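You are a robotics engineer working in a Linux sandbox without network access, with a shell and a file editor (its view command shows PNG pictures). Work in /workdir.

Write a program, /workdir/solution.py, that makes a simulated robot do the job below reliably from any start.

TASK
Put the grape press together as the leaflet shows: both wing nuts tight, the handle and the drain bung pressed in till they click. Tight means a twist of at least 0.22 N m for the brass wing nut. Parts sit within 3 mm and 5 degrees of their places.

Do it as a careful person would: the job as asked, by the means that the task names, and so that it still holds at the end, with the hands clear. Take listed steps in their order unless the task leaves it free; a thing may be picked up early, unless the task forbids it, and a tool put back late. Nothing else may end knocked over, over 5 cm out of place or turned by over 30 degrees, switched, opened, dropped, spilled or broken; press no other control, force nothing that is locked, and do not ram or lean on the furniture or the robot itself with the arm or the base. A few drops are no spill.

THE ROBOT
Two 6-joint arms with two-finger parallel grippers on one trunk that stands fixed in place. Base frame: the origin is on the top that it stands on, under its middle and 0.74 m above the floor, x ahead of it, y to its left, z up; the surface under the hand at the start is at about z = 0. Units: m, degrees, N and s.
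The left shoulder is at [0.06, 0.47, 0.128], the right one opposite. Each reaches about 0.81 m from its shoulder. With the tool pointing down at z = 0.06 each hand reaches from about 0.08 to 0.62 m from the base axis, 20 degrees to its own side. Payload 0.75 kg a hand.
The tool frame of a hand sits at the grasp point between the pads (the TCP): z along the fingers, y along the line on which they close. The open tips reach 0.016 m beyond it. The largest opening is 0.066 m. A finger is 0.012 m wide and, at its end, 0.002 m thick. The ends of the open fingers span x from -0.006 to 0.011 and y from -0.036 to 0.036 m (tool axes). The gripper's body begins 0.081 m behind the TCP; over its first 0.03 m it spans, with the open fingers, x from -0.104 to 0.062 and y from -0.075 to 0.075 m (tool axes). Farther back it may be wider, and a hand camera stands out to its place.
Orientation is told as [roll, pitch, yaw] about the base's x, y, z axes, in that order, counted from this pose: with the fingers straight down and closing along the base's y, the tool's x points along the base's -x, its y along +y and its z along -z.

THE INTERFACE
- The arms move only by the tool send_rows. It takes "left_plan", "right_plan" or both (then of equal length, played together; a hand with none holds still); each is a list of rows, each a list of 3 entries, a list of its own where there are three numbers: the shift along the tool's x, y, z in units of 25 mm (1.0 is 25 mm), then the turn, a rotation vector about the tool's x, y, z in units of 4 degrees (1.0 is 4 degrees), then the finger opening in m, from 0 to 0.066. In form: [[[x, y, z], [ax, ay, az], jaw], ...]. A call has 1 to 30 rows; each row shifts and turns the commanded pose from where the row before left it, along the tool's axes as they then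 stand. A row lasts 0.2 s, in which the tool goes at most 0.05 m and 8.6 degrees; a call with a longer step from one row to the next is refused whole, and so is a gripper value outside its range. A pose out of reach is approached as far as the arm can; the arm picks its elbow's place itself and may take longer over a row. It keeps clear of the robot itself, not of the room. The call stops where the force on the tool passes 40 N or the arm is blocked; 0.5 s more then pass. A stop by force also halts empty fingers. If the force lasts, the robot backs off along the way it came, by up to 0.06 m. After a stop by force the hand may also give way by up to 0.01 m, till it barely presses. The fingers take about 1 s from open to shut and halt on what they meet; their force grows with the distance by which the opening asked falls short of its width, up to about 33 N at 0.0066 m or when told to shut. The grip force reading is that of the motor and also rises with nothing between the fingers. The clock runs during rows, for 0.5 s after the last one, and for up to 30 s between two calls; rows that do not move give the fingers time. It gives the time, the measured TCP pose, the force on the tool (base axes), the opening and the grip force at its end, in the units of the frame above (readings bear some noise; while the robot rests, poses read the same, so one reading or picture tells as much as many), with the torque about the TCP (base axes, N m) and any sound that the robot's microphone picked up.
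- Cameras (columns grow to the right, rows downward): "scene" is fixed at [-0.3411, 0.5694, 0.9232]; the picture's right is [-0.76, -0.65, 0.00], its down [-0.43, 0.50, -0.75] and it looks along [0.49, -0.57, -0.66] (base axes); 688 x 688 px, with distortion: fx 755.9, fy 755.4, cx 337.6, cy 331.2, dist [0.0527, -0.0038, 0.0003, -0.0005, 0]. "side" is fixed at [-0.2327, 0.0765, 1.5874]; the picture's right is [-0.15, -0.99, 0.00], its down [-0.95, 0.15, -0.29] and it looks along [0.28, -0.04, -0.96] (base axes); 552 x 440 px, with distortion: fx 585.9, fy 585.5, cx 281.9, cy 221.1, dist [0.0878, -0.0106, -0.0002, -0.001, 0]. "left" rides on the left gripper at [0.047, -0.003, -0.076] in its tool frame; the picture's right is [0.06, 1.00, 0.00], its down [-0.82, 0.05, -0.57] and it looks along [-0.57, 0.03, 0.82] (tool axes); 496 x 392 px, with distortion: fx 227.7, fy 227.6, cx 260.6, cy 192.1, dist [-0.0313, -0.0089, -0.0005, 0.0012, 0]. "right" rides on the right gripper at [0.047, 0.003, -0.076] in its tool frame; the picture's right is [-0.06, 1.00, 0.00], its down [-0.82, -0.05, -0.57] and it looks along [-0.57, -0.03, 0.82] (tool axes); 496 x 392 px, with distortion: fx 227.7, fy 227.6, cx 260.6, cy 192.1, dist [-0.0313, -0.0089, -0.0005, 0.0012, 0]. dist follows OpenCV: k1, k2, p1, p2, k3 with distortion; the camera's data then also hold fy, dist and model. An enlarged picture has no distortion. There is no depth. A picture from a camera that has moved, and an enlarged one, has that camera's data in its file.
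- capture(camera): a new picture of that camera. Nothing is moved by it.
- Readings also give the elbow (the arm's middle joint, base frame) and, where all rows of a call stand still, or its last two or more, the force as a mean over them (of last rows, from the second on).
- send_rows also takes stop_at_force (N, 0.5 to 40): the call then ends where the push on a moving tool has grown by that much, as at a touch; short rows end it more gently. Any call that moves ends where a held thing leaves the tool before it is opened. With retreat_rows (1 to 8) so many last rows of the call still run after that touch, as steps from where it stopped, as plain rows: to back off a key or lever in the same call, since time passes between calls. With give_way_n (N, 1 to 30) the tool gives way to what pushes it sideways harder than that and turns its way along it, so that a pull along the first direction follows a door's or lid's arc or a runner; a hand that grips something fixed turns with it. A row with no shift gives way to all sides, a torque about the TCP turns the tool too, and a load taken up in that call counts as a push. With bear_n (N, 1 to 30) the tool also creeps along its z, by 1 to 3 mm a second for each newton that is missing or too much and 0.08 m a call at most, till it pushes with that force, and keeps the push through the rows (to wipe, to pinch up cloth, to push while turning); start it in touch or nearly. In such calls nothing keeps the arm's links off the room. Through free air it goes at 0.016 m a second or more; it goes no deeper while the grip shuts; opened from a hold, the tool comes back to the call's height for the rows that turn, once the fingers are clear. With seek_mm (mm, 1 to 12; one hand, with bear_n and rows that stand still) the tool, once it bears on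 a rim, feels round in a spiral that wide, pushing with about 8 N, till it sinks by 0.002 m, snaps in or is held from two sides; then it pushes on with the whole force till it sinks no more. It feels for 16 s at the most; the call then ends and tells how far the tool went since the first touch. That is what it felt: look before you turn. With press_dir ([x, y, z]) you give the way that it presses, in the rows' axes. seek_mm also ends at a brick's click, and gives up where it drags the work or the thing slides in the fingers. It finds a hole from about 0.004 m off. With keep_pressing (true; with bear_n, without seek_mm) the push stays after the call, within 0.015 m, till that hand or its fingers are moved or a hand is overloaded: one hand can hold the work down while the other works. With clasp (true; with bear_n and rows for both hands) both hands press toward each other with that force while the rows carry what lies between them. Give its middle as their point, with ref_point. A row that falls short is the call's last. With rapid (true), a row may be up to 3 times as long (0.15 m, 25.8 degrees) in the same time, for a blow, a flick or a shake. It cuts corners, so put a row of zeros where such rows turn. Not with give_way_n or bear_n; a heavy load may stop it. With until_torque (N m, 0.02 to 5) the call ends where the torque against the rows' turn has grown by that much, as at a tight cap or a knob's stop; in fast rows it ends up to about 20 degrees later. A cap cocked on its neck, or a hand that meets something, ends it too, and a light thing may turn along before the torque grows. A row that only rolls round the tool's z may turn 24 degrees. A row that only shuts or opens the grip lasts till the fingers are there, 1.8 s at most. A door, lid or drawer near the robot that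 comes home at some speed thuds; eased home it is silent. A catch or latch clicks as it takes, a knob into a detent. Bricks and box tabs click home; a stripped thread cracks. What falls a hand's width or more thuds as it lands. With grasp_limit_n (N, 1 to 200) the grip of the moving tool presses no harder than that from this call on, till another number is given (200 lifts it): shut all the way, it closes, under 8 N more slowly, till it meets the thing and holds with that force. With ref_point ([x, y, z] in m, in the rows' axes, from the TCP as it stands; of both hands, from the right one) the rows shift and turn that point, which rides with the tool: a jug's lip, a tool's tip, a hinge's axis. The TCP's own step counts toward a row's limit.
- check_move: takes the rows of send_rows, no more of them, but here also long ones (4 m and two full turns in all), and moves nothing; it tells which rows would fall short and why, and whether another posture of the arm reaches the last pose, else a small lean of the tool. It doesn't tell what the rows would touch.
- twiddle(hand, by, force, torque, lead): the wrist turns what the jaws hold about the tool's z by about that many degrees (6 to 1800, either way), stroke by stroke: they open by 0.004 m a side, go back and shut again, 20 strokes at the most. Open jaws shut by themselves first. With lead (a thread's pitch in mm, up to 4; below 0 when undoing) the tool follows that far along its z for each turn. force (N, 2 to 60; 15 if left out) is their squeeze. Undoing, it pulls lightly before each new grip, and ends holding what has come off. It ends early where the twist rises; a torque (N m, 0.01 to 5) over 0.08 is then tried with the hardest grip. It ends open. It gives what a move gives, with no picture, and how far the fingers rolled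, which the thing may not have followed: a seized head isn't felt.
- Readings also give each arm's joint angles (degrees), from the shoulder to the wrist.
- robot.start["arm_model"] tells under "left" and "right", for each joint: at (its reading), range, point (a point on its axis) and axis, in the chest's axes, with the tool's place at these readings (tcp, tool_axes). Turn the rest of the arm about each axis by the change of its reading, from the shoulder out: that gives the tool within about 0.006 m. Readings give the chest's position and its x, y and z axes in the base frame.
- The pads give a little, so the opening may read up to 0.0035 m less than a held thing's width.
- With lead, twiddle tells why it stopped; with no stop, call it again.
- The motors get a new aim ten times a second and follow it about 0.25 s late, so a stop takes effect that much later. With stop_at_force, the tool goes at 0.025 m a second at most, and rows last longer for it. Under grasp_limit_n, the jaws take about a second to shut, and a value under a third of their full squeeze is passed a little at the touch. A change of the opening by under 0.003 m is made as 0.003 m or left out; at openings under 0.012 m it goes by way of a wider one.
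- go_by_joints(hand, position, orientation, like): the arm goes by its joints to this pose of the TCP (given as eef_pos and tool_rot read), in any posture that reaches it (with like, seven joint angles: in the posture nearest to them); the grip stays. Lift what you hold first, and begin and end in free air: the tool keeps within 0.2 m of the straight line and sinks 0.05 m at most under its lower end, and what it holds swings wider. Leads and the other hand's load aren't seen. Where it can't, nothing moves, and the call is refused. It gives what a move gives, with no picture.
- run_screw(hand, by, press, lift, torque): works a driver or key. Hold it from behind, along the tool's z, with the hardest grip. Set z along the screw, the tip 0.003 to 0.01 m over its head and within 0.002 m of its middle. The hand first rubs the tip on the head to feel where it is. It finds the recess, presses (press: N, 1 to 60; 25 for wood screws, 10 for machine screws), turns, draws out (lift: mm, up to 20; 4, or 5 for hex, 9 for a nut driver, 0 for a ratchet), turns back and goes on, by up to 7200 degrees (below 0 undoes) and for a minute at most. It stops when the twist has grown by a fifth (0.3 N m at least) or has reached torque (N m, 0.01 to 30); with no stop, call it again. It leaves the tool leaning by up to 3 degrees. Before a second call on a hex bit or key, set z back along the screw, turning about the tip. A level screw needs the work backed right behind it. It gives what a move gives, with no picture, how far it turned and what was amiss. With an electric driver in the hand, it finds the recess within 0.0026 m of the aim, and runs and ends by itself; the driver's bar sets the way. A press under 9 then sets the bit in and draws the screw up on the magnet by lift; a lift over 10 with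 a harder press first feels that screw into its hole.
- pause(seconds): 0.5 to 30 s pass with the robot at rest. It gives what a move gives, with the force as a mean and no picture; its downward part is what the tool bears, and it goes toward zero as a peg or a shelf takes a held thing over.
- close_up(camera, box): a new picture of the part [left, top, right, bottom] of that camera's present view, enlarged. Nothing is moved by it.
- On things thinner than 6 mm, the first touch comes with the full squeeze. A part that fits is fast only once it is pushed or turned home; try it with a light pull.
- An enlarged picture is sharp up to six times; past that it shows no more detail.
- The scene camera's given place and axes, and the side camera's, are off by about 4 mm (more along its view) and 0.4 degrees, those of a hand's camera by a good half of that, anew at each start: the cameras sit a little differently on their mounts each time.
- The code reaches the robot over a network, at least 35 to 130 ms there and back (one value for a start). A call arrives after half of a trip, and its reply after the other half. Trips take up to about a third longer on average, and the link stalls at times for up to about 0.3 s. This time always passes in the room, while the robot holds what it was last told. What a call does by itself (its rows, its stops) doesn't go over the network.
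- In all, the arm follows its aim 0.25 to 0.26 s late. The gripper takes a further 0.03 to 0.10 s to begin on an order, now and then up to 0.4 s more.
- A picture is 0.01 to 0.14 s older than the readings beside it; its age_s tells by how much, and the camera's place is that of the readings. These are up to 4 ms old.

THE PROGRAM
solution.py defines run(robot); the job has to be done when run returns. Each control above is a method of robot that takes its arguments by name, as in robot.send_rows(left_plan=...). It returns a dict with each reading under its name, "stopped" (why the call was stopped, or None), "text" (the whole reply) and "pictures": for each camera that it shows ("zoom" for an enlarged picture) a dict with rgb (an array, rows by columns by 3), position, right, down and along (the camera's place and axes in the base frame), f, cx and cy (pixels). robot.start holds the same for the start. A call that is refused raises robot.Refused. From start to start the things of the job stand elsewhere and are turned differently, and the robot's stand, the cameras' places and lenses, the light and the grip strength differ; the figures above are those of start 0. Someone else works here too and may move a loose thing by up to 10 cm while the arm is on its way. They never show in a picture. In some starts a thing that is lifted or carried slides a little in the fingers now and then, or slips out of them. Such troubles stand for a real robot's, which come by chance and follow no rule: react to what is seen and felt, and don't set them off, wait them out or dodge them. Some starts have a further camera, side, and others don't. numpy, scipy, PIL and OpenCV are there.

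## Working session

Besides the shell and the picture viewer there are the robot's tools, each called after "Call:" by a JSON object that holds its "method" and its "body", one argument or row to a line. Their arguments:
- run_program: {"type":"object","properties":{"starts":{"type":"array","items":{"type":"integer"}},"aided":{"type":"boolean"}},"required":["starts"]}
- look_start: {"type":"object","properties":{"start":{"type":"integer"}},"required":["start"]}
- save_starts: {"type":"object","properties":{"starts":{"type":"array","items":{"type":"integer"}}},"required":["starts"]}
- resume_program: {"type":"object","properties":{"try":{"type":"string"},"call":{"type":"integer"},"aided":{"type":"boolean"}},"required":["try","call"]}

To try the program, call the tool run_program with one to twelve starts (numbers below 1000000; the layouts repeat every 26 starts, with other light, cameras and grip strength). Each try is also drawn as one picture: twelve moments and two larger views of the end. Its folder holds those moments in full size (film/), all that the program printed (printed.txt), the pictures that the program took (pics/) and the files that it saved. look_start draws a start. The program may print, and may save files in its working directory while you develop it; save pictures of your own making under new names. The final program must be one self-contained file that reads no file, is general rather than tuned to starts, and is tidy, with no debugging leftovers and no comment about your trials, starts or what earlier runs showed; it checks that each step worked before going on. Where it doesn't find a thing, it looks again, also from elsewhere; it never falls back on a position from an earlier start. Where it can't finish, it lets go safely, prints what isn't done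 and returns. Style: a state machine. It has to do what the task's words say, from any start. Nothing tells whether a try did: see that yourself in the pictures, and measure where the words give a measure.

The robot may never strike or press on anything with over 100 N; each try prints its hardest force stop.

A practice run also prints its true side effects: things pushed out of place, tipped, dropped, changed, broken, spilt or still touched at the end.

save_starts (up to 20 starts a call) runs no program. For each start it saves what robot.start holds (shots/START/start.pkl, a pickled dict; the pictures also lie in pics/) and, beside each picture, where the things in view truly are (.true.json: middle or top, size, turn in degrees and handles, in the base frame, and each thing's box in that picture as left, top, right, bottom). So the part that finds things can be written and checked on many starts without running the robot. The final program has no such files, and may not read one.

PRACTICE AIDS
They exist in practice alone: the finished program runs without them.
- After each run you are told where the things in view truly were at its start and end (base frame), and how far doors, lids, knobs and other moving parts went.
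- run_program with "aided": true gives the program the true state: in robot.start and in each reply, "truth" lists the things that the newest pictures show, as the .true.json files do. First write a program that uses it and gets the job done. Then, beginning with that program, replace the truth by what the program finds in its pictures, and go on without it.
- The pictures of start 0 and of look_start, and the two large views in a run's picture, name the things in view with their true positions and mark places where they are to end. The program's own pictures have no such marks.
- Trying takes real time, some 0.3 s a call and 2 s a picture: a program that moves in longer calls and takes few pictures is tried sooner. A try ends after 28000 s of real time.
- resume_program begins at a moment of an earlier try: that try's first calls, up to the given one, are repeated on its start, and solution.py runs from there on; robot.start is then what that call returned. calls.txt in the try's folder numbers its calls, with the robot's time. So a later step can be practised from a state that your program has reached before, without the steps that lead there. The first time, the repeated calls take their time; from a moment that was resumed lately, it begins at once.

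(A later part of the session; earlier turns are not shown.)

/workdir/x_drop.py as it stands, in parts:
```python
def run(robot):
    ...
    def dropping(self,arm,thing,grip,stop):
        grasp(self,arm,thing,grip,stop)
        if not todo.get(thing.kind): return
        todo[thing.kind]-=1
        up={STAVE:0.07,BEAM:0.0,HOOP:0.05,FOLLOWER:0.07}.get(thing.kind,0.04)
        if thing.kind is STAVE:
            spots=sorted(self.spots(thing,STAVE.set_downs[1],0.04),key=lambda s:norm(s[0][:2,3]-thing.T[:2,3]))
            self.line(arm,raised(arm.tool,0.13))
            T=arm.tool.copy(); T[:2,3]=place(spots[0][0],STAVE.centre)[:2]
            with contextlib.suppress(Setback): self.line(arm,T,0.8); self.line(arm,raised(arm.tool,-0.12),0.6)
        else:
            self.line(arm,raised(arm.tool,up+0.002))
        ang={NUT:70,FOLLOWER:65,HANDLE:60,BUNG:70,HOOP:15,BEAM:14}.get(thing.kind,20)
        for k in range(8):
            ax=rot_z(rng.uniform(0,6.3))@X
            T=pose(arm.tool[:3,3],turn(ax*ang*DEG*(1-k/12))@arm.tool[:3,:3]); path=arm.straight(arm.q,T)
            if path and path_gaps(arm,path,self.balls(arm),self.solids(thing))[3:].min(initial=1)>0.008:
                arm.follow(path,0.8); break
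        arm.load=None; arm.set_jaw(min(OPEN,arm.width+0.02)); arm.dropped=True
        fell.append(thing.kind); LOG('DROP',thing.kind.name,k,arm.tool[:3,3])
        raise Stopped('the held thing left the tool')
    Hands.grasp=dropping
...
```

```bash
cd /workdir; for s in 18 20 21 23; do echo "== $s"; grep -E 'DROP| == |SKIP|!!.*left the|aside|SETBACK| down |replan' runs/051_start$s/log.txt | grep -v "\['dropping'\]" | grep -v 'down \[' | sed -e 's/array//g' -e 's/np.float[0-9]*//g' -e 's/  */ /g' -e 's/stopped in row/row/' -e 's/the held thing left the tool/LEFT/' | cut -d' ' -f1,3- | awk '{k=$2" "$3" "$4" "$5" "$6; if(k!=p&&k!=pp)print; pp=p; p=k}' | cut -c1-105; done
```

```text
== 18
67 == relay beam left grip 2 0.09 [ 0.35 0.13 -0. ] [0.22 0.24 0. ]
76 DROP beam 0 [0.35 0.13 0.09]
101 == stave 1 left grip 8 0.64 [0.16 0.09 0.01] [0.31 0.05 0.01]
101 SETBACK take stave 1 no free path for the stave []
105 == stave 1 right grip 10 0.86 [0.16 0.09 0.01] [0.31 0.05 0.01]
116 == stave 1 left grip 6 1.35 [0.21 0.17 0.01] [0.31 0.05 0.01]
128 == stave 1 right grip 10 2.87 [ 0.22 -0.14 0.01] [0.31 0.05 0.01]
137 == stave 1 left grip 6 3.37 [0.14 0.16 0.01] [0.31 0.05 0.01]
140 SKIP stave 1
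140 == beam left grip 16 3.58 [0.38 0.14 0.02] False
147 aside 4.00 [0.25 0.3 0.02]
153 down 4.66
156 == beam left grip 15 3.00 [0.25 0.3 0.02] False
163 aside 4.00 [0.25 0.3 0.02]
168 down 2.57
171 == beam left grip 15 3.00 [0.25 0.3 0.02] False
177 aside 4.00 [0.25 0.3 0.02]
182 down 2.75
185 == beam left grip 15 3.00 [0.25 0.3 0.02] False
192 aside 4.00 [0.25 0.3 0.02]
197 down 1.45
200 == beam left grip 15 3.00 [0.25 0.3 0.02] False
206 aside 4.00 [0.25 0.3 0.02]
211 down 2.73
214 == beam left grip 15 3.00 [0.25 0.3 0.02] False
223 aside 4.00 [0.25 0.3 0.02]
228 down 2.32
231 == beam left grip 15 3.00 [0.25 0.3 0.02] False
237 aside 4.00 [0.25 0.3 0.02]
242 down 3.21
245 == beam left grip 15 3.00 [0.25 0.3 0.02] False
250 aside 4.00 [0.25 0.3 0.02]
255 down 2.62
258 == beam left grip 15 3.00 [0.25 0.3 0.02] False
265 aside 4.00 [0.25 0.3 0.02]
270 down 2.66
273 == beam left grip 15 3.00 [0.25 0.3 0.02] False
279 aside 4.00 [0.25 0.3 0.02]
284 down 2.28
287 == beam left grip 15 3.00 [0.25 0.3 0.02] False
293 aside 4.00 [0.25 0.3 0.02]
298 down 2.46
301 == beam left grip 15 3.00 [0.25 0.3 0.02] False
306 aside 4.00 [0.25 0.3 0.02]
311 down 2.45
314 == beam left grip 15 3.00 [0.25 0.3 0.02] False
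320 aside 4.00 [0.25 0.3 0.02]
325 down 2.44
328 SKIP beam
328 == relay wing nut right grip 0 0.17 [ 0.34 -0.47 -0. ] [0.13 0. 0. ]
339 DROP wing nut 0 [ 0.34 -0.47 0.1 ]
374 DROP wing nut 2 [ 0.34 -0.46 0.09]
399 == left wing nut right grip 37 1.02 [ 0.33 -0.49 0.01] False
405 aside 7.00 [ 0.38 -0.41 0.01]
410 down 2.65
413 == relay wing nut right grip 38 7.25 [ 0.38 -0.41 0.01] [0.46 0.09 0. ]
427 down 4.52
430 == left wing nut left grip 0 0.64 [0.46 0.09 0. ] [0.29 0.09 0.18]
455 == right wing nut right grip 0 0.11 [ 0.06 -0.22 0. ] [ 0.29 -0.1 0.18]
477 == relay handle left grip 18 1.55 [0.43 0.46 0.01] [0.1 0.24 0. ]
480 SETBACK take handle the handle is not where it was ['dropping', 'grasp', 'refit']
512 DROP handle 1 [0.47 0.42 0.1 ]
537 == handle left grip 22 1.69 [0.41 0.34 0.01] False
544 aside 4.00 [0.44 0.43 0.01]
545 aside 4.00 [0.45 0.42 0.01]
550 down 1.10
553 == relay handle left grip 18 1.53 [0.45 0.42 0.01] [0.1 0.24 0. ]
567 down 2.86
570 == handle left grip 4 2.05 [0.1 0.24 0. ] [ 0.29 -0.01 0.19]
592 SETBACK check handle the handle is not where it was ['refit_in_seat', 'refit']
600 SETBACK press handle the handle is not where it was ['refit_in_seat', 'refit']
629 SETBACK choose handle no way to take the handle []
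699 SKIP handle
== 20
69 == stave 1 left grip 3 0.53 [0.19 0.2 0.01] [0.31 0.16 0.01]
81 DROP stave 0 [0.43 0.51 0.16]
106 == relay stave left grip 15 0.71 [0.48 0.42 0.01] [0.4 0.48 0. ]
108 SETBACK take stave 1 the stave lies another way ['dropping', 'grasp']
123 down 4.80
126 == stave 1 left grip 3 0.33 [0.46 0.54 0. ] [0.31 0.16 0.01]
145 == beam left grip 6 1.62 [ 0.19 0.59 -0. ] [0.29 0.1 0.12]
156 DROP beam 1 [0.19 0.59 0.12]
180 == beam left grip 15 5.13 [0.21 0.6 0.02] False
188 aside 4.00 [0.46 0.51 0.02]
190 SETBACK put_down beam no free path ['go', 'route']
199 down 8.00
202 == beam left grip 12 2.13 [0.46 0.51 0.02] [0.29 0.1 0.12]
204 SETBACK take beam the beam lies another way ['dropping', 'grasp']
208 == beam left grip 15 3.50 [0.4 0.57 0.02] False
214 == beam left grip 11 2.50 [0.47 0.5 0.02] [0.29 0.1 0.12]
225 replan 2.98
244 == left wing nut left grip 0 1.74 [ 0.14 -0.09 0. ] [0.29 0.2 0.18]
253 !! send_rows row 3 (left hand): LEFT; cmd=meas [] [46.6, 87.5] 
254 SETBACK take left wing nut row 3 (left hand): LEFT; ['dropping', 'grasp', 'line']
281 == left wing nut left grip 6 3.15 [0.1 0.02 0. ] [0.29 0.2 0.18]
290 DROP wing nut 5 [0.11 0.02 0.1 ]
327 DROP wing nut 4 [0.1 0.03 0.1 ]
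337 SETBACK search left wing nut out of reach ['move', 'go', 'travel']
359 == left wing nut left grip 6 3.16 [0.1 0.03 0.01] [0.29 0.2 0.18]
394 == right wing nut right grip 4 3.11 [ 0.14 -0.11 0. ] [0.29 0.01 0.18]
418 == relay handle left grip 14 0.39 [0.53 0.49 0.01] [0.52 0.48 0. ]
429 DROP handle 0 [0.5 0.47 0.1 ]
468 down 4.59
471 == handle left grip 1 0.71 [0.52 0.54 0. ] [0.29 0.1 0.19]
== 21
71 == relay beam left grip 8 0.18 [ 0.39 0.49 -0. ] [0.52 0.45 0. ]
83 DROP beam 0 [0.39 0.49 0.12]
107 == stave 1 left grip 3 0.51 [0.17 0.26 0.01] [0.31 0.16 0.01]
119 DROP stave 0 [0.25 0.33 0.16]
143 == relay stave left grip 14 2.43 [0.25 0.33 0.01] [0.49 0.45 0. ]
156 down 1.28
159 == stave 1 left grip 3 0.31 [0.49 0.45 0. ] [0.31 0.16 0.01]
244 == beam left grip 15 5.45 [0.4 0.5 0.02] False
253 aside 4.00 [0.46 0.57 0.02]
254 aside 4.00 [0.3 0.36 0.02]
255 SETBACK put_down beam no free path ['go', 'route']
264 down 3.47
267 == beam left grip 15 3.00 [0.3 0.36 0.02] False
273 aside 4.00 [0.3 0.36 0.02]
278 down 1.98
281 == beam left grip 15 3.00 [0.3 0.36 0.02] False
288 aside 4.00 [0.3 0.36 0.02]
293 down 1.18
296 == beam left grip 15 3.00 [0.3 0.36 0.02] False
303 aside 4.00 [0.3 0.36 0.02]
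308 down 1.83
311 == beam left grip 15 3.00 [0.3 0.36 0.02] False
317 aside 4.00 [0.3 0.36 0.02]
322 down 2.59
325 == beam left grip 15 3.00 [0.3 0.36 0.02] False
331 aside 4.00 [0.3 0.36 0.02]
334 aside 4.00 [0.25 0.36 0.02]
335 SETBACK put_down beam no free path ['go', 'route']
344 down 3.20
347 == beam left grip 15 3.02 [0.25 0.36 0.02] False
353 aside 4.00 [0.28 0.36 0.02]
358 down 1.78
361 == beam left grip 15 3.00 [0.28 0.36 0.02] False
368 aside 4.00 [0.28 0.36 0.02]
373 down 1.38
376 == beam left grip 15 3.00 [0.28 0.36 0.02] False
384 aside 4.00 [0.28 0.36 0.02]
389 down 1.68
392 == beam left grip 15 3.00 [0.28 0.36 0.02] False
399 aside 4.00 [0.28 0.36 0.02]
404 down 1.78
407 == beam left grip 15 3.00 [0.28 0.36 0.02] False
413 aside 4.00 [0.28 0.36 0.02]
418 down 1.60
421 SKIP beam
421 == relay wing nut right grip 14 2.61 [ 0.05 -0.08 0. ] [0.13 0.03 0. ]
432 DROP wing nut 3 [ 0.05 -0.09 0.1 ]
460 SETBACK take left wing nut the wing nut lies another way ['dropping', 'grasp']
475 DROP wing nut 2 [ 0.09 -0.31 0.09]
512 down 4.13
515 == left wing nut left grip 6 3.30 [0.43 0. 0. ] [0.3 0.2 0.18]
565 == right wing nut right grip 6 3.68 [ 0.02 -0.09 0. ] [0.3 0.01 0.18]
596 == relay handle left grip 18 4.77 [0.58 0.55 0.01] [0.52 0.54 0. ]
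600 SETBACK take handle the handle is not where it was ['dropping', 'grasp', 'refit']
629 DROP handle 1 [0.53 0.58 0.09]
702 SETBACK search handle the handle is not to be found []
860 SKIP handle
== 23
69 == stave 1 left grip 3 0.25 [0.21 0.3 0.01] [0.31 0.16 0.01]
80 DROP stave 0 [0.1 0.12 0.17]
104 == relay stave left grip 18 0.72 [0.08 0.23 0.01] [0.1 0.18 0. ]
116 down 2.60
119 == stave 1 left grip 3 0.38 [0.1 0.18 0. ] [0.31 0.16 0.01]
201 == beam left grip 9 0.69 [ 0.49 0.46 -0. ] [0.29 0.1 0.12]
213 DROP beam 0 [0.49 0.46 0.12]
237 == beam left grip 15 3.00 [0.46 0.48 0.02] False
246 aside 4.00 [0.52 0.48 0.02]
251 down 2.74
254 == beam left grip 12 1.36 [0.52 0.48 0.02] [0.29 0.1 0.12]
263 replan 1.20
277 == relay wing nut right grip 9 2.34 [ 0.13 -0.32 -0. ] [0.13 0. 0. ]
288 DROP wing nut 3 [ 0.13 -0.31 0.09]
313 == left wing nut right grip 49 25.62 [ 0.04 -0.31 0.01] False
318 SETBACK take left wing nut out of reach ['dropping', 'grasp', 'line']
364 SKIP left wing nut
364 == right wing nut right grip 4 3.10 [ 0.3 -0.24 -0. ] [0.29 0.01 0.18]
374 DROP wing nut 0 [ 0.29 -0.24 0.1 ]
442 == relay handle left grip 13 0.77 [0.35 0.6 0.01] [0.43 0.54 0. ]
452 DROP handle 1 [0.33 0.59 0.09]
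476 == handle left grip 21 0.50 [0.28 0.58 0.03] False
482 aside 8.71 [0.52 0.46 0.03]
487 down 5.73
490 == relay handle left grip 17 0.22 [0.52 0.46 0.01] [0.52 0.45 0. ]
502 down 5.95
505 == handle left grip 1 0.69 [0.52 0.45 0. ] [0.29 0.1 0.19]
```

```bash
cd /workdir && ls && wc -l src/*.py
```

```text
__pycache__
build.py
core.py
dev.py
dims.py
ed.py
hooks.py
kin0.py
lg
mv.py
mv2.py
pics
py
runs
sb
shots
solution.py
src
start0
tmp
tools_m.py
x_1.py
x_10.py
x_11.py
x_12.py
x_13.py
x_14.py
x_15.py
x_16.py
x_17.py
x_18.py
x_19.py
x_2.py
x_20.py
x_3.py
x_4.py
x_5.py
x_6.py
x_7.py
x_8.py
x_9.py
x_all.py
x_drop.py
x_look.py
x_probe.py
x_set.py
x_steps.py
x_survey.py
   118 src/a_geom.py
   145 src/b_mesh.py
   275 src/c_parts.py
   340 src/d_vision.py
   354 src/e_arm.py
   173 src/f_space.py
   184 src/g_find.py
   139 src/h_cell.py
   206 src/i_plan.py
   227 src/j_hands.py
   558 src/k_job.py
  2719 total
```

```bash
cd /workdir && cat src/k_job.py
```

```text
# ---------------------------------------------------------------- the state machine

SEATS = SLOTS + [HOOP_SEAT, TOP_SEAT, FOLLOWER_SEAT, BEAM_SEAT] + NUT_SEATS + [HANDLE_SEAT, BUNG_SEAT]
SEARCH_STEPS = [(0, 0), (0, 0)] + [(r * math.cos(2.4 * k), r * math.sin(2.4 * k)) for k, r in enumerate(np.linspace(1.2, 3, 10))]
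TIGHT = 0.22        # N m
PATIENCE = 12       # setbacks at one seat


class Job(Hands):
    """Each state is a method that returns the next state."""

    def __init__(self, robot):
        super().__init__(robot)
        self.state, self.seat, self.plan, self.finished = "look", None, None, []
        self.setbacks = self.mishaps = self.pressings = 0

    def step(self):
        try:
            self.state = getattr(self, self.state)()
        except (Setback, Stopped, self.robot.Refused) as trouble:
            print(f"Setback in {self.state}: {trouble}"[:70])
            LOG('SETBACK', self.state, self.seat and self.seat.name, str(trouble)[:60], [f.name for f in traceback.extract_tb(trouble.__traceback__)][2:5])  #D
            self.setbacks += 1
            self.state = "recover" if self.setbacks < PATIENCE + 6 else "done" if self.state == "stop" else "stop"

    def open_seats(self):
        return [seat for seat in SEATS if seat not in self.finished]

    @property
    def part(self):
        """The part that is at the present seat."""
        return next((thing for thing in self.things if thing.seat is self.seat), None)

    def seated_pose(self, part):
        """The pose that a part has when it is home, turned as near as may be to the one it has."""
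        T = self.base.T @ part.seat.T
        if part.kind is NUT or not part.kind.turns:
            return T @ flat_pose(0, 0, yaw_of(inverse(T) @ part.T))
        return min(part.kind.alike(T), key=lambda T: norm(offset(T, part.T)[3:]))

    def look(self):
        self.rise()
        self.go_high(self.arms[1], self.home(self.arms[1]))
        self.survey(SURVEY_SPOTS)
        for arm in self.arms:
            arm.white = np.median([picture.white for picture in self.pictures if picture.arm is arm], 0)
        self.find_base()
        for arm in self.arms:
            self.calibrate(arm)
            self.go_high(arm, self.home(arm))
        self.find_things()
        LOG('found', [(t.kind.name, t.centre.round(3).tolist()) for t in self.things if t.kind is not STAVE])  #D
        SAVE(self, 'found')  #D
        return "choose"

    def choose(self):
        seats = self.open_seats()
        if not seats or self.setbacks > PATIENCE:
            return "stop"
        if self.lost:
            return "search"
        self.seat, self.plan = seats[0], None
        if self.part:
            return "reach_nut" if self.seat.kind is NUT else "press"
        if not self.loose(self.seat.kind):
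            raise Setback(f"no {self.seat.kind.name} was found")
        for seat in seats:
            for thing in self.loose(seat.kind) if seat.kind is not self.seat.kind else ():
                if self.crowds(thing) if seat is BEAM_SEAT else self.will_be_shut_in(thing):
                    self.plan, _ = self.relay(thing, self.leaves(seat, self.solids(thing)), self.spots, 8)
                    if self.plan:
                        return "take"
        self.plan, leaves = self.share_out([seat for seat in seats if seat.kind is self.seat.kind])
        thing, cost = self.plan.thing, self.plan.cost
        least = cheapest(leaves).cost + cheapest(self.takes(thing)).cost
        for tight in (False, True):
            if cost > max(6, least + (9 if tight else 2)):
                first, both = self.relay(thing, leaves, self.tight_spots if tight else self.spots)
                if first and both + 2 < cost:
                    self.plan, cost = first, both
        if self.plan.cost >= NEVER:
            self.plan = self.pick_up(thing, self.takes(thing))
            self.setbacks += 1
        if self.plan.cost >= NEVER:
            self.lose(thing, thing.centre)
            raise Setback(f"no way to take the {thing.kind.name}")
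        return "take"

    def take(self):
        plan = self.plan
        arm, thing, grip = plan.arm, plan.thing, plan.grip
        LOG('==', self.seat.name if plan.rest is None else 'relay ' + plan.thing.kind.name, plan.arm.hand, 'grip', plan.thing.kind.grips.index(plan.grip), plan.cost, plan.take.T[:3, 3], plan.leave.T is not None and plan.leave.T[:3, 3])  #D
        thing.failures.update({(arm, grip): 1.0, arm: 0.5})
        balls = carried_balls(thing.kind, inverse(grip.T), grip.width)
        if any_path(arm, plan.take.lifted, plan.leave.lifted, balls, self.solids(thing)) is None:
            self.attempts[self.seat, arm, grip] += 2 * (plan.rest is None)
            raise Setback(f"no free path for the {thing.kind.name}")
        self.mishaps = 0
        self.grasp(arm, thing, grip, plan.take)
        self.attempts[self.seat, arm, grip] += plan.rest is None
        return self.errand()

    def errand(self):
        """The state that deals with the part in the hand."""
        return "set_aside" if self.plan.leave.T is None or self.mishaps > 2 else "insert" if self.plan.rest is None else "put_down"

    def has_slid(self):
        """Looks at the held part, and tells whether it sits too far off for the plan to hold good."""
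        self.see_hold(self.arm)
        slip = offset(self.plan.grip.T, inverse(self.hold))
        return norm(slip[:3]) > 8 * MM or norm(slip[3:]) > 10 * DEG

    def put_down(self):
        arm, stop = self.plan.arm, self.plan.leave
        for arrived in (False, True):
            with contextlib.suppress(Setback):
                if self.has_slid():
                    return "set_aside"
            if not arrived:
                self.go(arm, self.posture_for(arm, raised(stop.T, LIFT), stop.lifted))
        self.bring(arm, raised(stop.T, 5 * MM), 0.3)
        left = self.bring(arm, raised(stop.T, -4 * MM), 0.12, learn=False)
        LOG('down', left * 1e3)  #D
        self.let_go(arm, self.plan.grip.opening)
        self.plan.thing.T = self.plan.rest
        self.plan.thing.failures.clear()
        return "choose"

    def insert(self):
        arm, stop, seat = self.plan.arm, self.plan.leave, self.seat
        in_base = inverse(self.base.T) @ stop.T
        path = self.route(arm, stop.lifted)
        path = path[:self.open_view(arm, path) + 1]
        arm.clicked, self.pressings = False, 0
        for aside in SEARCH_STEPS:
            self.travel(arm, path)
            if self.has_slid() or seat.kind is NUT and arm.width < 37.5 * MM:
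                return "replan"
            self.go(arm, self.posture_for(arm, raised(stop.T, seat.lift), stop.lifted))
            goal = self.see_press(arm, stop.T[:3, 3] if seat.kind in (NUT, BUNG) else None) @ in_base
            goal = pose(goal[:3, 3], stop.T[:3, :3])
            if (self.plug if seat is BUNG_SEAT else self.lower)(arm, seat, goal, np.r_[aside, 0] * MM):
                return "start_thread" if seat.kind is NUT else "release"
            self.bring(arm, raised(goal, seat.lift), 0.3, learn=False)
            path = self.route(arm, path[-1])
        self.mishaps += 3
        raise Setback(f"the {seat.name} does not go in")

    def replan(self):
        """Suits the way into the seat to how the part now sits in the fingers."""
        plan = self.plan
        plan.grip = plan.grip.at(inverse(self.hold))
        stop = self.leave(plan.arm, plan.grip, self.seat, self.solids(self.held))
        LOG('replan', stop.cost)  #D
        if stop.cost > 6 or self.seat.kind is NUT:
            return "set_aside"
        plan.leave = stop
        return "insert"

    def lower(self, arm, seat, goal, aside):
        """Lowers the held part past each height at which it may catch; tells whether it got all the way down."""
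        points = place(self.hold, seat.kind.balls[:, :3])
        err = lambda: f6(offset(goal, arm.tool @ self.hold))  #D
        arm.settle(raised(shifted(goal, aside), seat.gates[0] + 3 * MM) @ inverse(self.hold), points, 0.6 * MM,
                   *((5, 0.15) if seat.kind is NUT else ()))
        LOG('over', err())  #D
        for gate in seat.gates:
            if gate is not seat.gates[0]:
                self.bring(arm, raised(goal, gate + 3 * MM), 0.25, learn=False)
                LOG('above %.0f' % (gate * 1e3), err())  #D
            if not self.pass_gate(arm, seat, shifted(raised(goal, gate), aside)):
                return False
        if seat.slide:
            return True
        if seat is FOLLOWER_SEAT:
            self.bring(arm, raised(goal, 4 * MM), 0.2, learn=False)
            arm.settle(raised(goal, 2 * MM) @ inverse(self.hold), points, 0.8 * MM, 2)
            return self.bring(arm, raised(goal, -1 * MM), 0.12, learn=False) < 5 * MM
        left = self.bring(arm, raised(goal, -3 * MM), 0.2, learn=False) - 3 * MM
        LOG('down', err())  #D
        return left < 4 * MM or seat.clicks

    def pass_gate(self, arm, seat, gate):
        """Works the held part down past the pose `gate`, swaying it where it catches."""
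        err = lambda: f6(offset(gate, arm.tool @ self.hold))  #D
        bursts, force, sway = {STAVE: (0, 0, 0), NUT: (1, 2, 2.5 * MM)}.get(seat.kind, (3, 3, 4.5 * MM))
        self.bring(arm, raised(gate, -(5 if seat.kind is STAVE else 4) * MM), 0.12, learn=False)
        LOG('gate', err())  #D
        for burst in range(bursts + 1):
            if bursts:
                self.see_hold(arm)
            height = self.height_over(arm, gate)
            if -3 * MM < height < -1.2 * MM:
                height = self.bring(arm, raised(gate, -7 * MM), 0.12, learn=False) - 6 * MM
                LOG('more', err())  #D
            if height < -3 * MM or burst == bursts:
                beside = norm(offset(gate, arm.tool @ self.hold)[:2])
                return height < -3 * MM and (seat.kind is not NUT or beside < 4 * MM)
            arm.push = -UP * force, self.hold[:3, 3]
            with contextlib.suppress(Stopped):
                arm.sway_to(raised(gate, -1 * MM) @ inverse(self.hold), self.hold[:3, 3], sway, sway / 0.17 * bool(seat.kind.turns))
            arm.push = None
            LOG('sway', err())  #D

    def plug(self, arm, seat, goal, aside):
        """Feels for the spout's top beside the drain, then tries the drain; tells whether the bung sank into it."""
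        rim, points = raised(goal, seat.gates[0]), place(self.hold, BUNG.balls[:, :3])

        def touch(T):
            self.bring(arm, raised(T, 5 * MM), 0.25)
            arm.settle(raised(T, 4 * MM) @ inverse(self.hold), points, 0.5 * MM, 4, 0.25)
            LOG('over', f6(offset(T, arm.tool @ self.hold)))  #D
            self.bring(arm, raised(T, -7 * MM), 0.1, learn=False)
            LOG('touch', f6(offset(T, arm.tool @ self.hold)))  #D
            return (arm.tool @ self.hold - T)[2, 3]
        beside = shifted(rim, self.base.T[:3, :3] @ (-9 * MM, 7 * MM * arm.side, 0))
        top = touch(beside)
        self.bring(arm, raised(beside, 5 * MM), 0.25, learn=False)
        ray = rim[:3, 3] - arm.camera(arm.reading)[:3, 3]
        sank = touch(shifted(rim, aside + ray / ray[2] * top)) < -1.5 * MM
        SNAP(self, 'plug')  #D
        if sank:
            self.lean_on(arm, 6)
        return sank

    def lean_on(self, arm, force):
        """Lets the hand bear down from where it is, till its next move."""
        arm.push = -UP * force, PINCH * MM
        arm.follow([arm.q, arm.q], learn=False)
        arm.push = None

    def release(self):
        part = self.held
        self.let_go(self.arm, self.plan.grip.release)
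        part.seat = self.seat
        if not self.seat.clicks:
            part.T = self.seated_pose(part)
        return "check"

    def refit_in_seat(self, arm, part):
        """Fits a part that may have come to rest anywhere on the way down to its seat."""
        home, top = self.seated_pose(part), self.seat.slide + self.seat.gates[-1]
        self.refit(arm, part, 1.5, 1.5, 2, [raised(home, z) for z in np.arange(0, min(top, 0.07) + MM, 0.012)])

    def check(self):
        """Looks whether the part is home, and has it pressed down if it stands too high."""
        arm, part = self.arm, self.part
        self.refit_in_seat(arm, part)
        home, points = self.seated_pose(part), part.kind.balls[:, :3]
        high = (place(part.T, points) - place(home, points))[:, 2].max()
        LOG('seated', f6(offset(home, part.T)), 'high', high * 1e3, arm.clicked)  #D
        if self.pressings < 4 and (high > 2.8 * MM or self.seat.clicks and not arm.clicked):
            return "press"
        if high > 2.8 * MM and not arm.clicked:
            part.seat = None
            raise Setback(f"the {self.seat.name} stands too high")
        if self.seat is TOP_SEAT and self.pressings < 5 and norm((part.T - home)[:2, 3]) > 1.7 * MM:
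            return "centre"
        part.T = home
        return self.finish()

    def finish(self):
        self.finished.append(self.seat)
        self.setbacks = 0
        return "choose"

    def centre(self):
        """Pinches the top hoop's rim and moves it, with the staves that lean under it, over the middle of the base."""
        part, self.pressings = self.part, self.pressings + 2
        home, solids = self.seated_pose(part), self.solids(part, *self.all(STAVE))
        poses = [T for T in TOP.alike(home) if abs(T[:2, 0] @ unit((part.T - home)[:2, 3])) > 0.8]
        arm, grip, stop = min(((arm, grip, best_stop(arm, grip, poses, 0.005, solids, grip.opening, grip.cost))
                               for arm, grip in self.ways(TOP)), key=lambda way: way[2].cost)
        if stop.cost >= NEVER:
            return "check"
        self.move(arm, stop.back, grip.opening)
        self.refit(arm, part, 1.5, 1.5, 2)
        tool, aside = shifted(stop.T @ grip.T, -0.7 * MM * stop.T[:3, 0]), (part.T - home)[:3, 3] * (1, 1, 0)
        self.line(arm, shifted(tool, aside))
        arm.settle(shifted(tool, aside), PINCH[None] * MM, 0.8 * MM)
        arm.set_jaw(0)
        LOG('centre', arm.hand, aside * 1e3, f6(offset(tool, arm.tool)), 'w', arm.width * 1e3)  #D
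        arm.settle(tool, PINCH[None] * MM, 0.6 * MM)
        LOG('centred', f6(offset(tool, arm.tool)))  #D
        arm.set_jaw(grip.opening)
        self.line(arm, stop.T @ grip.T @ pose(-Z * BACK_OFF), 0.4)
        return "check"

    def way_to_press(self, part):
        """The arm, the grip and the stop with which to press a part home where it stands highest."""
        home, solids, ways = self.seated_pose(part), self.solids(part), []
        for arm, grip in itertools.product(self.arms, part.kind.presses):
            point = place(grip.T, grip.pinch)
            rises = [(T, (place(part.T @ inverse(home) @ T, point) - place(T, point))[2]) for T in part.kind.alike(home)]
            most = max(rise for _, rise in rises)
            poses = [T for T, rise in rises if rise > most - 1.5 * MM]
            surcharge = grip.cost + self.attempts[self.seat, arm, grip]
            ways.append((arm, grip, best_stop(arm, grip, poses, max(0.0, most) + LIFT, solids, grip.opening, surcharge, 0.01)))
        return min(ways, key=lambda way: way[2].cost)

    def press(self):
        """Presses the part down with the shut fingertips, or with a grip on it."""
        part = self.part
        arm, grip, stop = self.way_to_press(part)
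        if stop.cost >= NEVER:
            part.seat = None if self.setbacks > 1 else part.seat
            raise Setback(f"no way to press the {part.kind.name}")
        LOG('press', arm.hand, part.kind.presses.index(grip), stop.cost, stop.at / DEG)  #D
        self.attempts[self.seat, arm, grip] += 0.3
        arm.clicked, before = self.arm.clicked, part.T
        self.move(arm, stop.lifted, grip.opening)
        self.open_to_look(arm)
        self.refit_in_seat(arm, part)
        if abs(part.T[2, 3] - before[2, 3]) > 8 * MM:
            return "check"
        arm.set_jaw(grip.opening)
        home = stop.T @ grip.T
        tool = shifted(home, place(part.T @ inverse(self.seated_pose(part)) @ home, grip.pinch) - place(home, grip.pinch))
        self.line(arm, raised(tool, 5 * MM))
        arm.settle(raised(tool, 0 if grip.width else 4 * MM), grip.pinch[None])
        arm.set_jaw(0)
        self.pressings += 1
        with contextlib.suppress(Stopped):
            if self.seat.clicks:
                self.press_to_click(arm, tool, grip.pinch)
            else:
                self.push_down(arm, tool, (tool - home)[2, 3] + 4 * MM)
        arm.push = None
        if grip.width:
            arm.follow([arm.q, arm.q], learn=False, relax=False)
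            arm.set_jaw(grip.opening)
        self.line(arm, raised(tool, LIFT), learn=False)
        self.open_to_look(arm)
        return "check"

    def push_down(self, arm, tool, depth):
        """Lowers the tool step by step for as long as the part under it gives way."""
        for down in np.linspace(0, depth, 2 + int(depth / 0.01))[1:]:
            self.line(arm, raised(tool, -down), 0.15, learn=False)
            LOG('push', down * 1e3, f6(offset(raised(tool, -down), arm.tool)), 'w', arm.width * 1e3)  #D
            if (arm.tool - tool)[2, 3] + down > 9 * MM:
                break

    def press_to_click(self, arm, tool, tip):
        self.line(arm, raised(tool, -1 * MM), 0.12, learn=False)
        q = arm.solve(tool, arm.q)
        for force in (range(6, 34, 3), (9, 18, 27, 36), (10, 25, 44))[min(self.pressings - 1, 2)]:
            arm.push = -UP * force, tip
            arm.track(np.array([q, q]), learn=False, relax=False, sinking=True)
            LOG(force, (place(arm.tool, tip) - place(tool, tip)) * 1e3, arm.force)  #D
            if arm.clicked:
                break

    # wing nuts

    def start_thread(self):
        """Gives the nut on its stud a first half turn, unless the hand leans too much for that, and lets it go."""
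        arm, nut = self.arm, self.held
        upright = arm.tool[2, 2] < -math.cos(7 * DEG)
        self.lean_on(arm, 2)
        axis, before = place(arm.tool, self.hold[:3, 3]), arm.q[5]
        if upright:
            arm.roll(STROKE, 10 * DEG)
        self.let_go(arm, OPEN, 0 if upright else NUT_BACK_OFF)
        nut.seat, nut.T = self.seat, flat_pose(*axis[:2], yaw_of(nut.T), axis[2])
        if not upright:
            return "reach_nut"
        arm.roll(before - arm.q[5], 20 * DEG)
        return "screw"

    def over_nut(self, arm, nut):
        """The posture in which a stroke begins: upright, or leaning a little where the arm is stretched."""
        T = flat_pose(*nut.T[:2, 3], yaw_of(nut.T), nut.T[2, 3])
        pinch, outward = place(T, Z * 13 * MM), unit((T[:3, 3] - arm.shoulder) * (1, 1, 0))
        for lean in range(5):
            leaning = pose(pinch, turn(np.cross(outward, UP) * lean * DEG)) @ pose(-pinch)
            found = [q for alike in NUT.alike(T) for q in arm.postures(leaning @ alike @ NUT.grips[0].T) if q[4] > 0]
            if found and (found[0][2] > 50 * DEG or lean == 4):
                return min(found, key=lambda q: q[5])
        raise Setback("the wing nut is out of reach")

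    def reach_nut(self):
        nut = self.part
        arm = min(self.arms, key=lambda arm: abs(norm(nut.T[:2, 3] - arm.shoulder[:2]) - 0.4))
        q = self.over_nut(arm, nut)
        self.move(arm, arm.solve(arm.forward(q) @ pose(-Z * NUT_BACK_OFF * 1.5), q), OPEN)
        return "screw"

    def screw(self):
        arm, nut = self.arm, self.part
        friction, heights = [], []
        for _ in range(24):
            known = nut.T
            self.refit(arm, nut, 1.5, 1.0)
            if heights and norm((nut.T - known)[:2, 3]) > 4 * MM:
                nut.T = pose(known[:3, 3], nut.T[:3, :3])
                raise Setback("the hand has been pushed off the wing nut")
            heights.append(nut.T[2, 3] - self.seated_pose(nut)[2, 3])
            LOG('nut', f6(offset(self.seated_pose(nut), nut.T)))  #D
            if len(heights) > 9 and min(heights[-2:]) > max(heights[-10:-6]) - 1 * MM:
                break
            q = self.over_nut(arm, nut)
            arm.follow([arm.q, q], 0.6)
            loose = heights[-1] > self.seat.slide - 2.5 * MM
            arm.settle(arm.forward(q), tolerance=1.0 * MM, tries=6 if loose else 2, height=0.3)
            arm.set_jaw(0)
            if arm.width < 0.034:
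                raise Setback("the fingers missed the wings")
            if heights[-1] > self.seat.slide - 1.2 * MM:
                self.lean_on(arm, 2)
            before = arm.q[5]
            stopped = arm.roll(min(STROKE, JOINT_MAX[5] - arm.reading[5]), 10 * DEG, until_torque=0.15)
            LOG('rolled %.0f' % ((arm.q[5] - before) / DEG), 'twist', arm.twist, arm.force, 'w', arm.width * 1e3, 'q3', arm.q[2] / DEG)  #D
            twist = self.tighten(arm) - np.median(friction or [0.1]) if stopped else 0.0
            friction += [] if stopped else [arm.twist]
            nut.T = spun(nut.T, nut.T[:3, 3], before - arm.q[5])
            arm.set_jaw(OPEN)
            if twist > TIGHT + 0.04:
                self.refit(arm, nut, 1.5, 1.0)
                LOG('tight', twist, f6(offset(self.seated_pose(nut), nut.T)))  #D
                if nut.T[2, 3] - self.seated_pose(nut)[2, 3] < 2.5 * MM:
                    nut.T = self.seated_pose(nut)
                    self.line(arm, arm.tool @ pose(-Z * NUT_BACK_OFF), 0.4)
                    return self.finish()
            arm.roll(before - arm.q[5], 20 * DEG)
        raise Setback(f"the {self.seat.name} does not get tight")

    def tighten(self, arm):
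        """Turns on in small steps while the twist grows, and tells the most that it came to."""
        twists = [-1.0]
        for _ in range(9):
            arm.roll(2 * DEG, 1 * DEG)
            twists.append(arm.twist)
            if twists[-1] > 2 * TIGHT or TIGHT < twists[-1] < max(twists[:-1]) + 0.01:
                break
        LOG('twists', np.array(twists[1:]), arm.width * 1e3)  #D
        return max(twists)

    # setbacks

    def recover(self):
        """Gets the hand clear, and goes on with what it holds or sets that aside."""
        arm = self.arm
        arm.push = None
        if not self.things:
            return "look"
        if self.held:
            arm.set_jaw(0)
            SNAP(self, 'held')  #D
            if arm.width < 2 * MM or arm.dropped:
                self.lose(self.held, arm.tool[:3, 3])
        if not self.held:
            arm.set_jaw(max(arm.jaw, arm.width + 8 * MM))
            self.back_off(arm, -arm.tool[:3, 2])
            SNAP(self, 'recover')  #D
            return "choose"
        self.mishaps += 1
        T, seat = arm.tool @ self.hold, self.base.T @ self.seat.T
        depth = seat[2, 3] + self.seat.slide + self.seat.lift - T[2, 3]
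        if norm((T - seat)[:2, 3]) < 15 * MM and depth > 0:
            self.bring(arm, raised(T, depth), 0.25, learn=False)
        else:
            self.back_off(arm, UP)
        return self.errand()

    def set_aside(self):
        """Finds the held part a free place on the bench; where the hand is in the way, it is let go from just above."""
        arm, thing, options = self.arm, self.held, []
        kind, grip, solids = thing.kind, self.plan.grip.at(inverse(self.hold)), self.solids(thing)
        handy = arm.shoulder[:2] + (0.28, -0.1 * arm.side) + np.random.uniform(-0.05, 0.05, 2)
        for rise, (rank, (rest, tip)) in itertools.product(np.array([0, 6, 14, 26]) * MM, enumerate(kind.set_downs)):
            if not clears_bench(kind, grip, raised(rest @ tip, rise)):
                continue
            spots = sorted(self.spots(thing, (rest, tip), 0.025), key=lambda spot: norm(spot[0][:2, 3] - handy))
            surcharge = rank + 3 * (rest is not kind.rests[0]) + rise / 0.003
            for index, (T, _) in enumerate(spots[:200]):
                stop = best_stop(arm, grip, kind.alike(raised(T @ tip, rise)), LIFT, solids, grip.opening, surcharge)
                options.append(Transfer(arm, thing, grip, Stop(0, lifted=arm.q), stop, T))
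                if cheapest(options).leave.cost < 1.5 + index / 20:
                    break
            if options and cheapest(options).leave.cost < 6:
                break
        if not options or cheapest(options).cost >= NEVER:
            raise Setback(f"no place for the {kind.name}")
        self.plan, self.mishaps = cheapest(options), 0
        LOG('aside', self.plan.leave.cost, self.plan.leave.T[:3, 3])  #D
        return "put_down"

    def search(self):
        """Looks for a lost thing around where it was last seen, then all over the bench."""
        thing, near = self.lost[0]
        for arm in self.arms:
            self.move(arm, self.home(arm), OPEN)
        rounds, guesses, self.pictures = [(SURVEY_SPOTS, BENCH)], [], []
        if near is not None:
            rounds.insert(0, ([near[:2] + 0.09 * d[:2] for d in around(4)], (near[:2] - 0.2, near[:2] + 0.2)))
            guesses = [thing.T] + [self.base.T @ self.seat.T] * (thing.kind is self.seat.kind)
        for targets, area in rounds:
            self.survey(np.add(targets, np.random.uniform(-0.03, 0.03, np.shape(targets))))
            KEEP(self, thing, near)  #D
            survey = Survey([self.view(picture) for picture in self.pictures], area)
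            for other in self.things:
                survey.explain(other.kind.mesh, other.T)
            found = survey.find(thing.kind, thing.kind.all_rests)
            LOG('search', thing.kind.name, [(round(score, 2), place(T, thing.kind.centre), T[:3, 2]) for score, T in found if score], 'near', near)  #D
            poses = [T for score, T in found if score > 0.2] + guesses
            while poses:
                apart = [norm((place(T, thing.kind.centre) - place(poses[0], thing.kind.centre))[:2]) for T in poses]
                if self.confirm(thing, [T for T, distance in zip(poses, apart) if distance < 0.015]):
                    return "choose"
                poses = [T for T, distance in zip(poses, apart) if distance >= 0.015]
            guesses = []
        self.setbacks += 3
        raise Setback(f"the {thing.kind.name} is not to be found")

    def confirm(self, thing, poses):
        """Looks closely whether a lost thing lies in one of some poses at one place, or askew there, and notes it if so."""
        guess, fit = Thing(thing.kind, poses[0]), Fit(poses[0])
        arm = self.arm = self.arms[int(guess.centre[1] < 0)]
        if self.hover(arm, guess.centre):
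            flipped = [spun(T, place(T, thing.kind.centre), math.pi) for T in poses[1:] if abs(T[2, 2]) < 0.7]
            fit = self.sight(arm, guess, 6, 1.5, 1.2, poses[1:] + flipped, enough=1)
            if fit.share < 0.5:
                askew = self.sight(arm, guess, 6, 7, 8 if thing.kind.radius > 0.04 else 2, poses[1:] + flipped, enough=1)
                fit = askew if askew.share > fit.share + 0.07 else fit
        self.go_high(arm, self.home(arm))
        if fit.share < 0.4 or fit.count < 100:
            return False
        low = place(fit.T, thing.kind.mesh.corners)[:, 2].min()
        guess.T = raised(fit.T, -low * (low < 4 * MM))
        if self.seat and thing.kind is self.seat.kind and norm((fit.T - self.base.T @ self.seat.T)[:2, 3]) < 6 * MM:
            guess.seat = self.seat
        self.things.append(guess)
        self.lost.pop(0)
        return True

    def stop(self):
        """Sets down what a hand may still hold, and takes both hands clear."""
        if self.held:
            arm = self.arm
            path = arm.straight(arm.q, raised(arm.tool, -place(arm.tool @ self.hold, self.held.kind.balls[:, :3])[:, 2].min()))
            with contextlib.suppress(Stopped):
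                arm.follow(path or [arm.q, arm.q], 0.15, stop_at_force=20)
            self.let_go(arm, OPEN)
        for arm in self.arms[::-1] if self.arm is self.arms[1] else self.arms:
            self.arm = arm
            self.go(arm, self.home(arm), OPEN)
        return "done"


def run(robot):
    job = Job(robot)
    while job.state != "done":
        job.step()
    for seat in job.open_seats():
        print("Not done:", seat.name)
```

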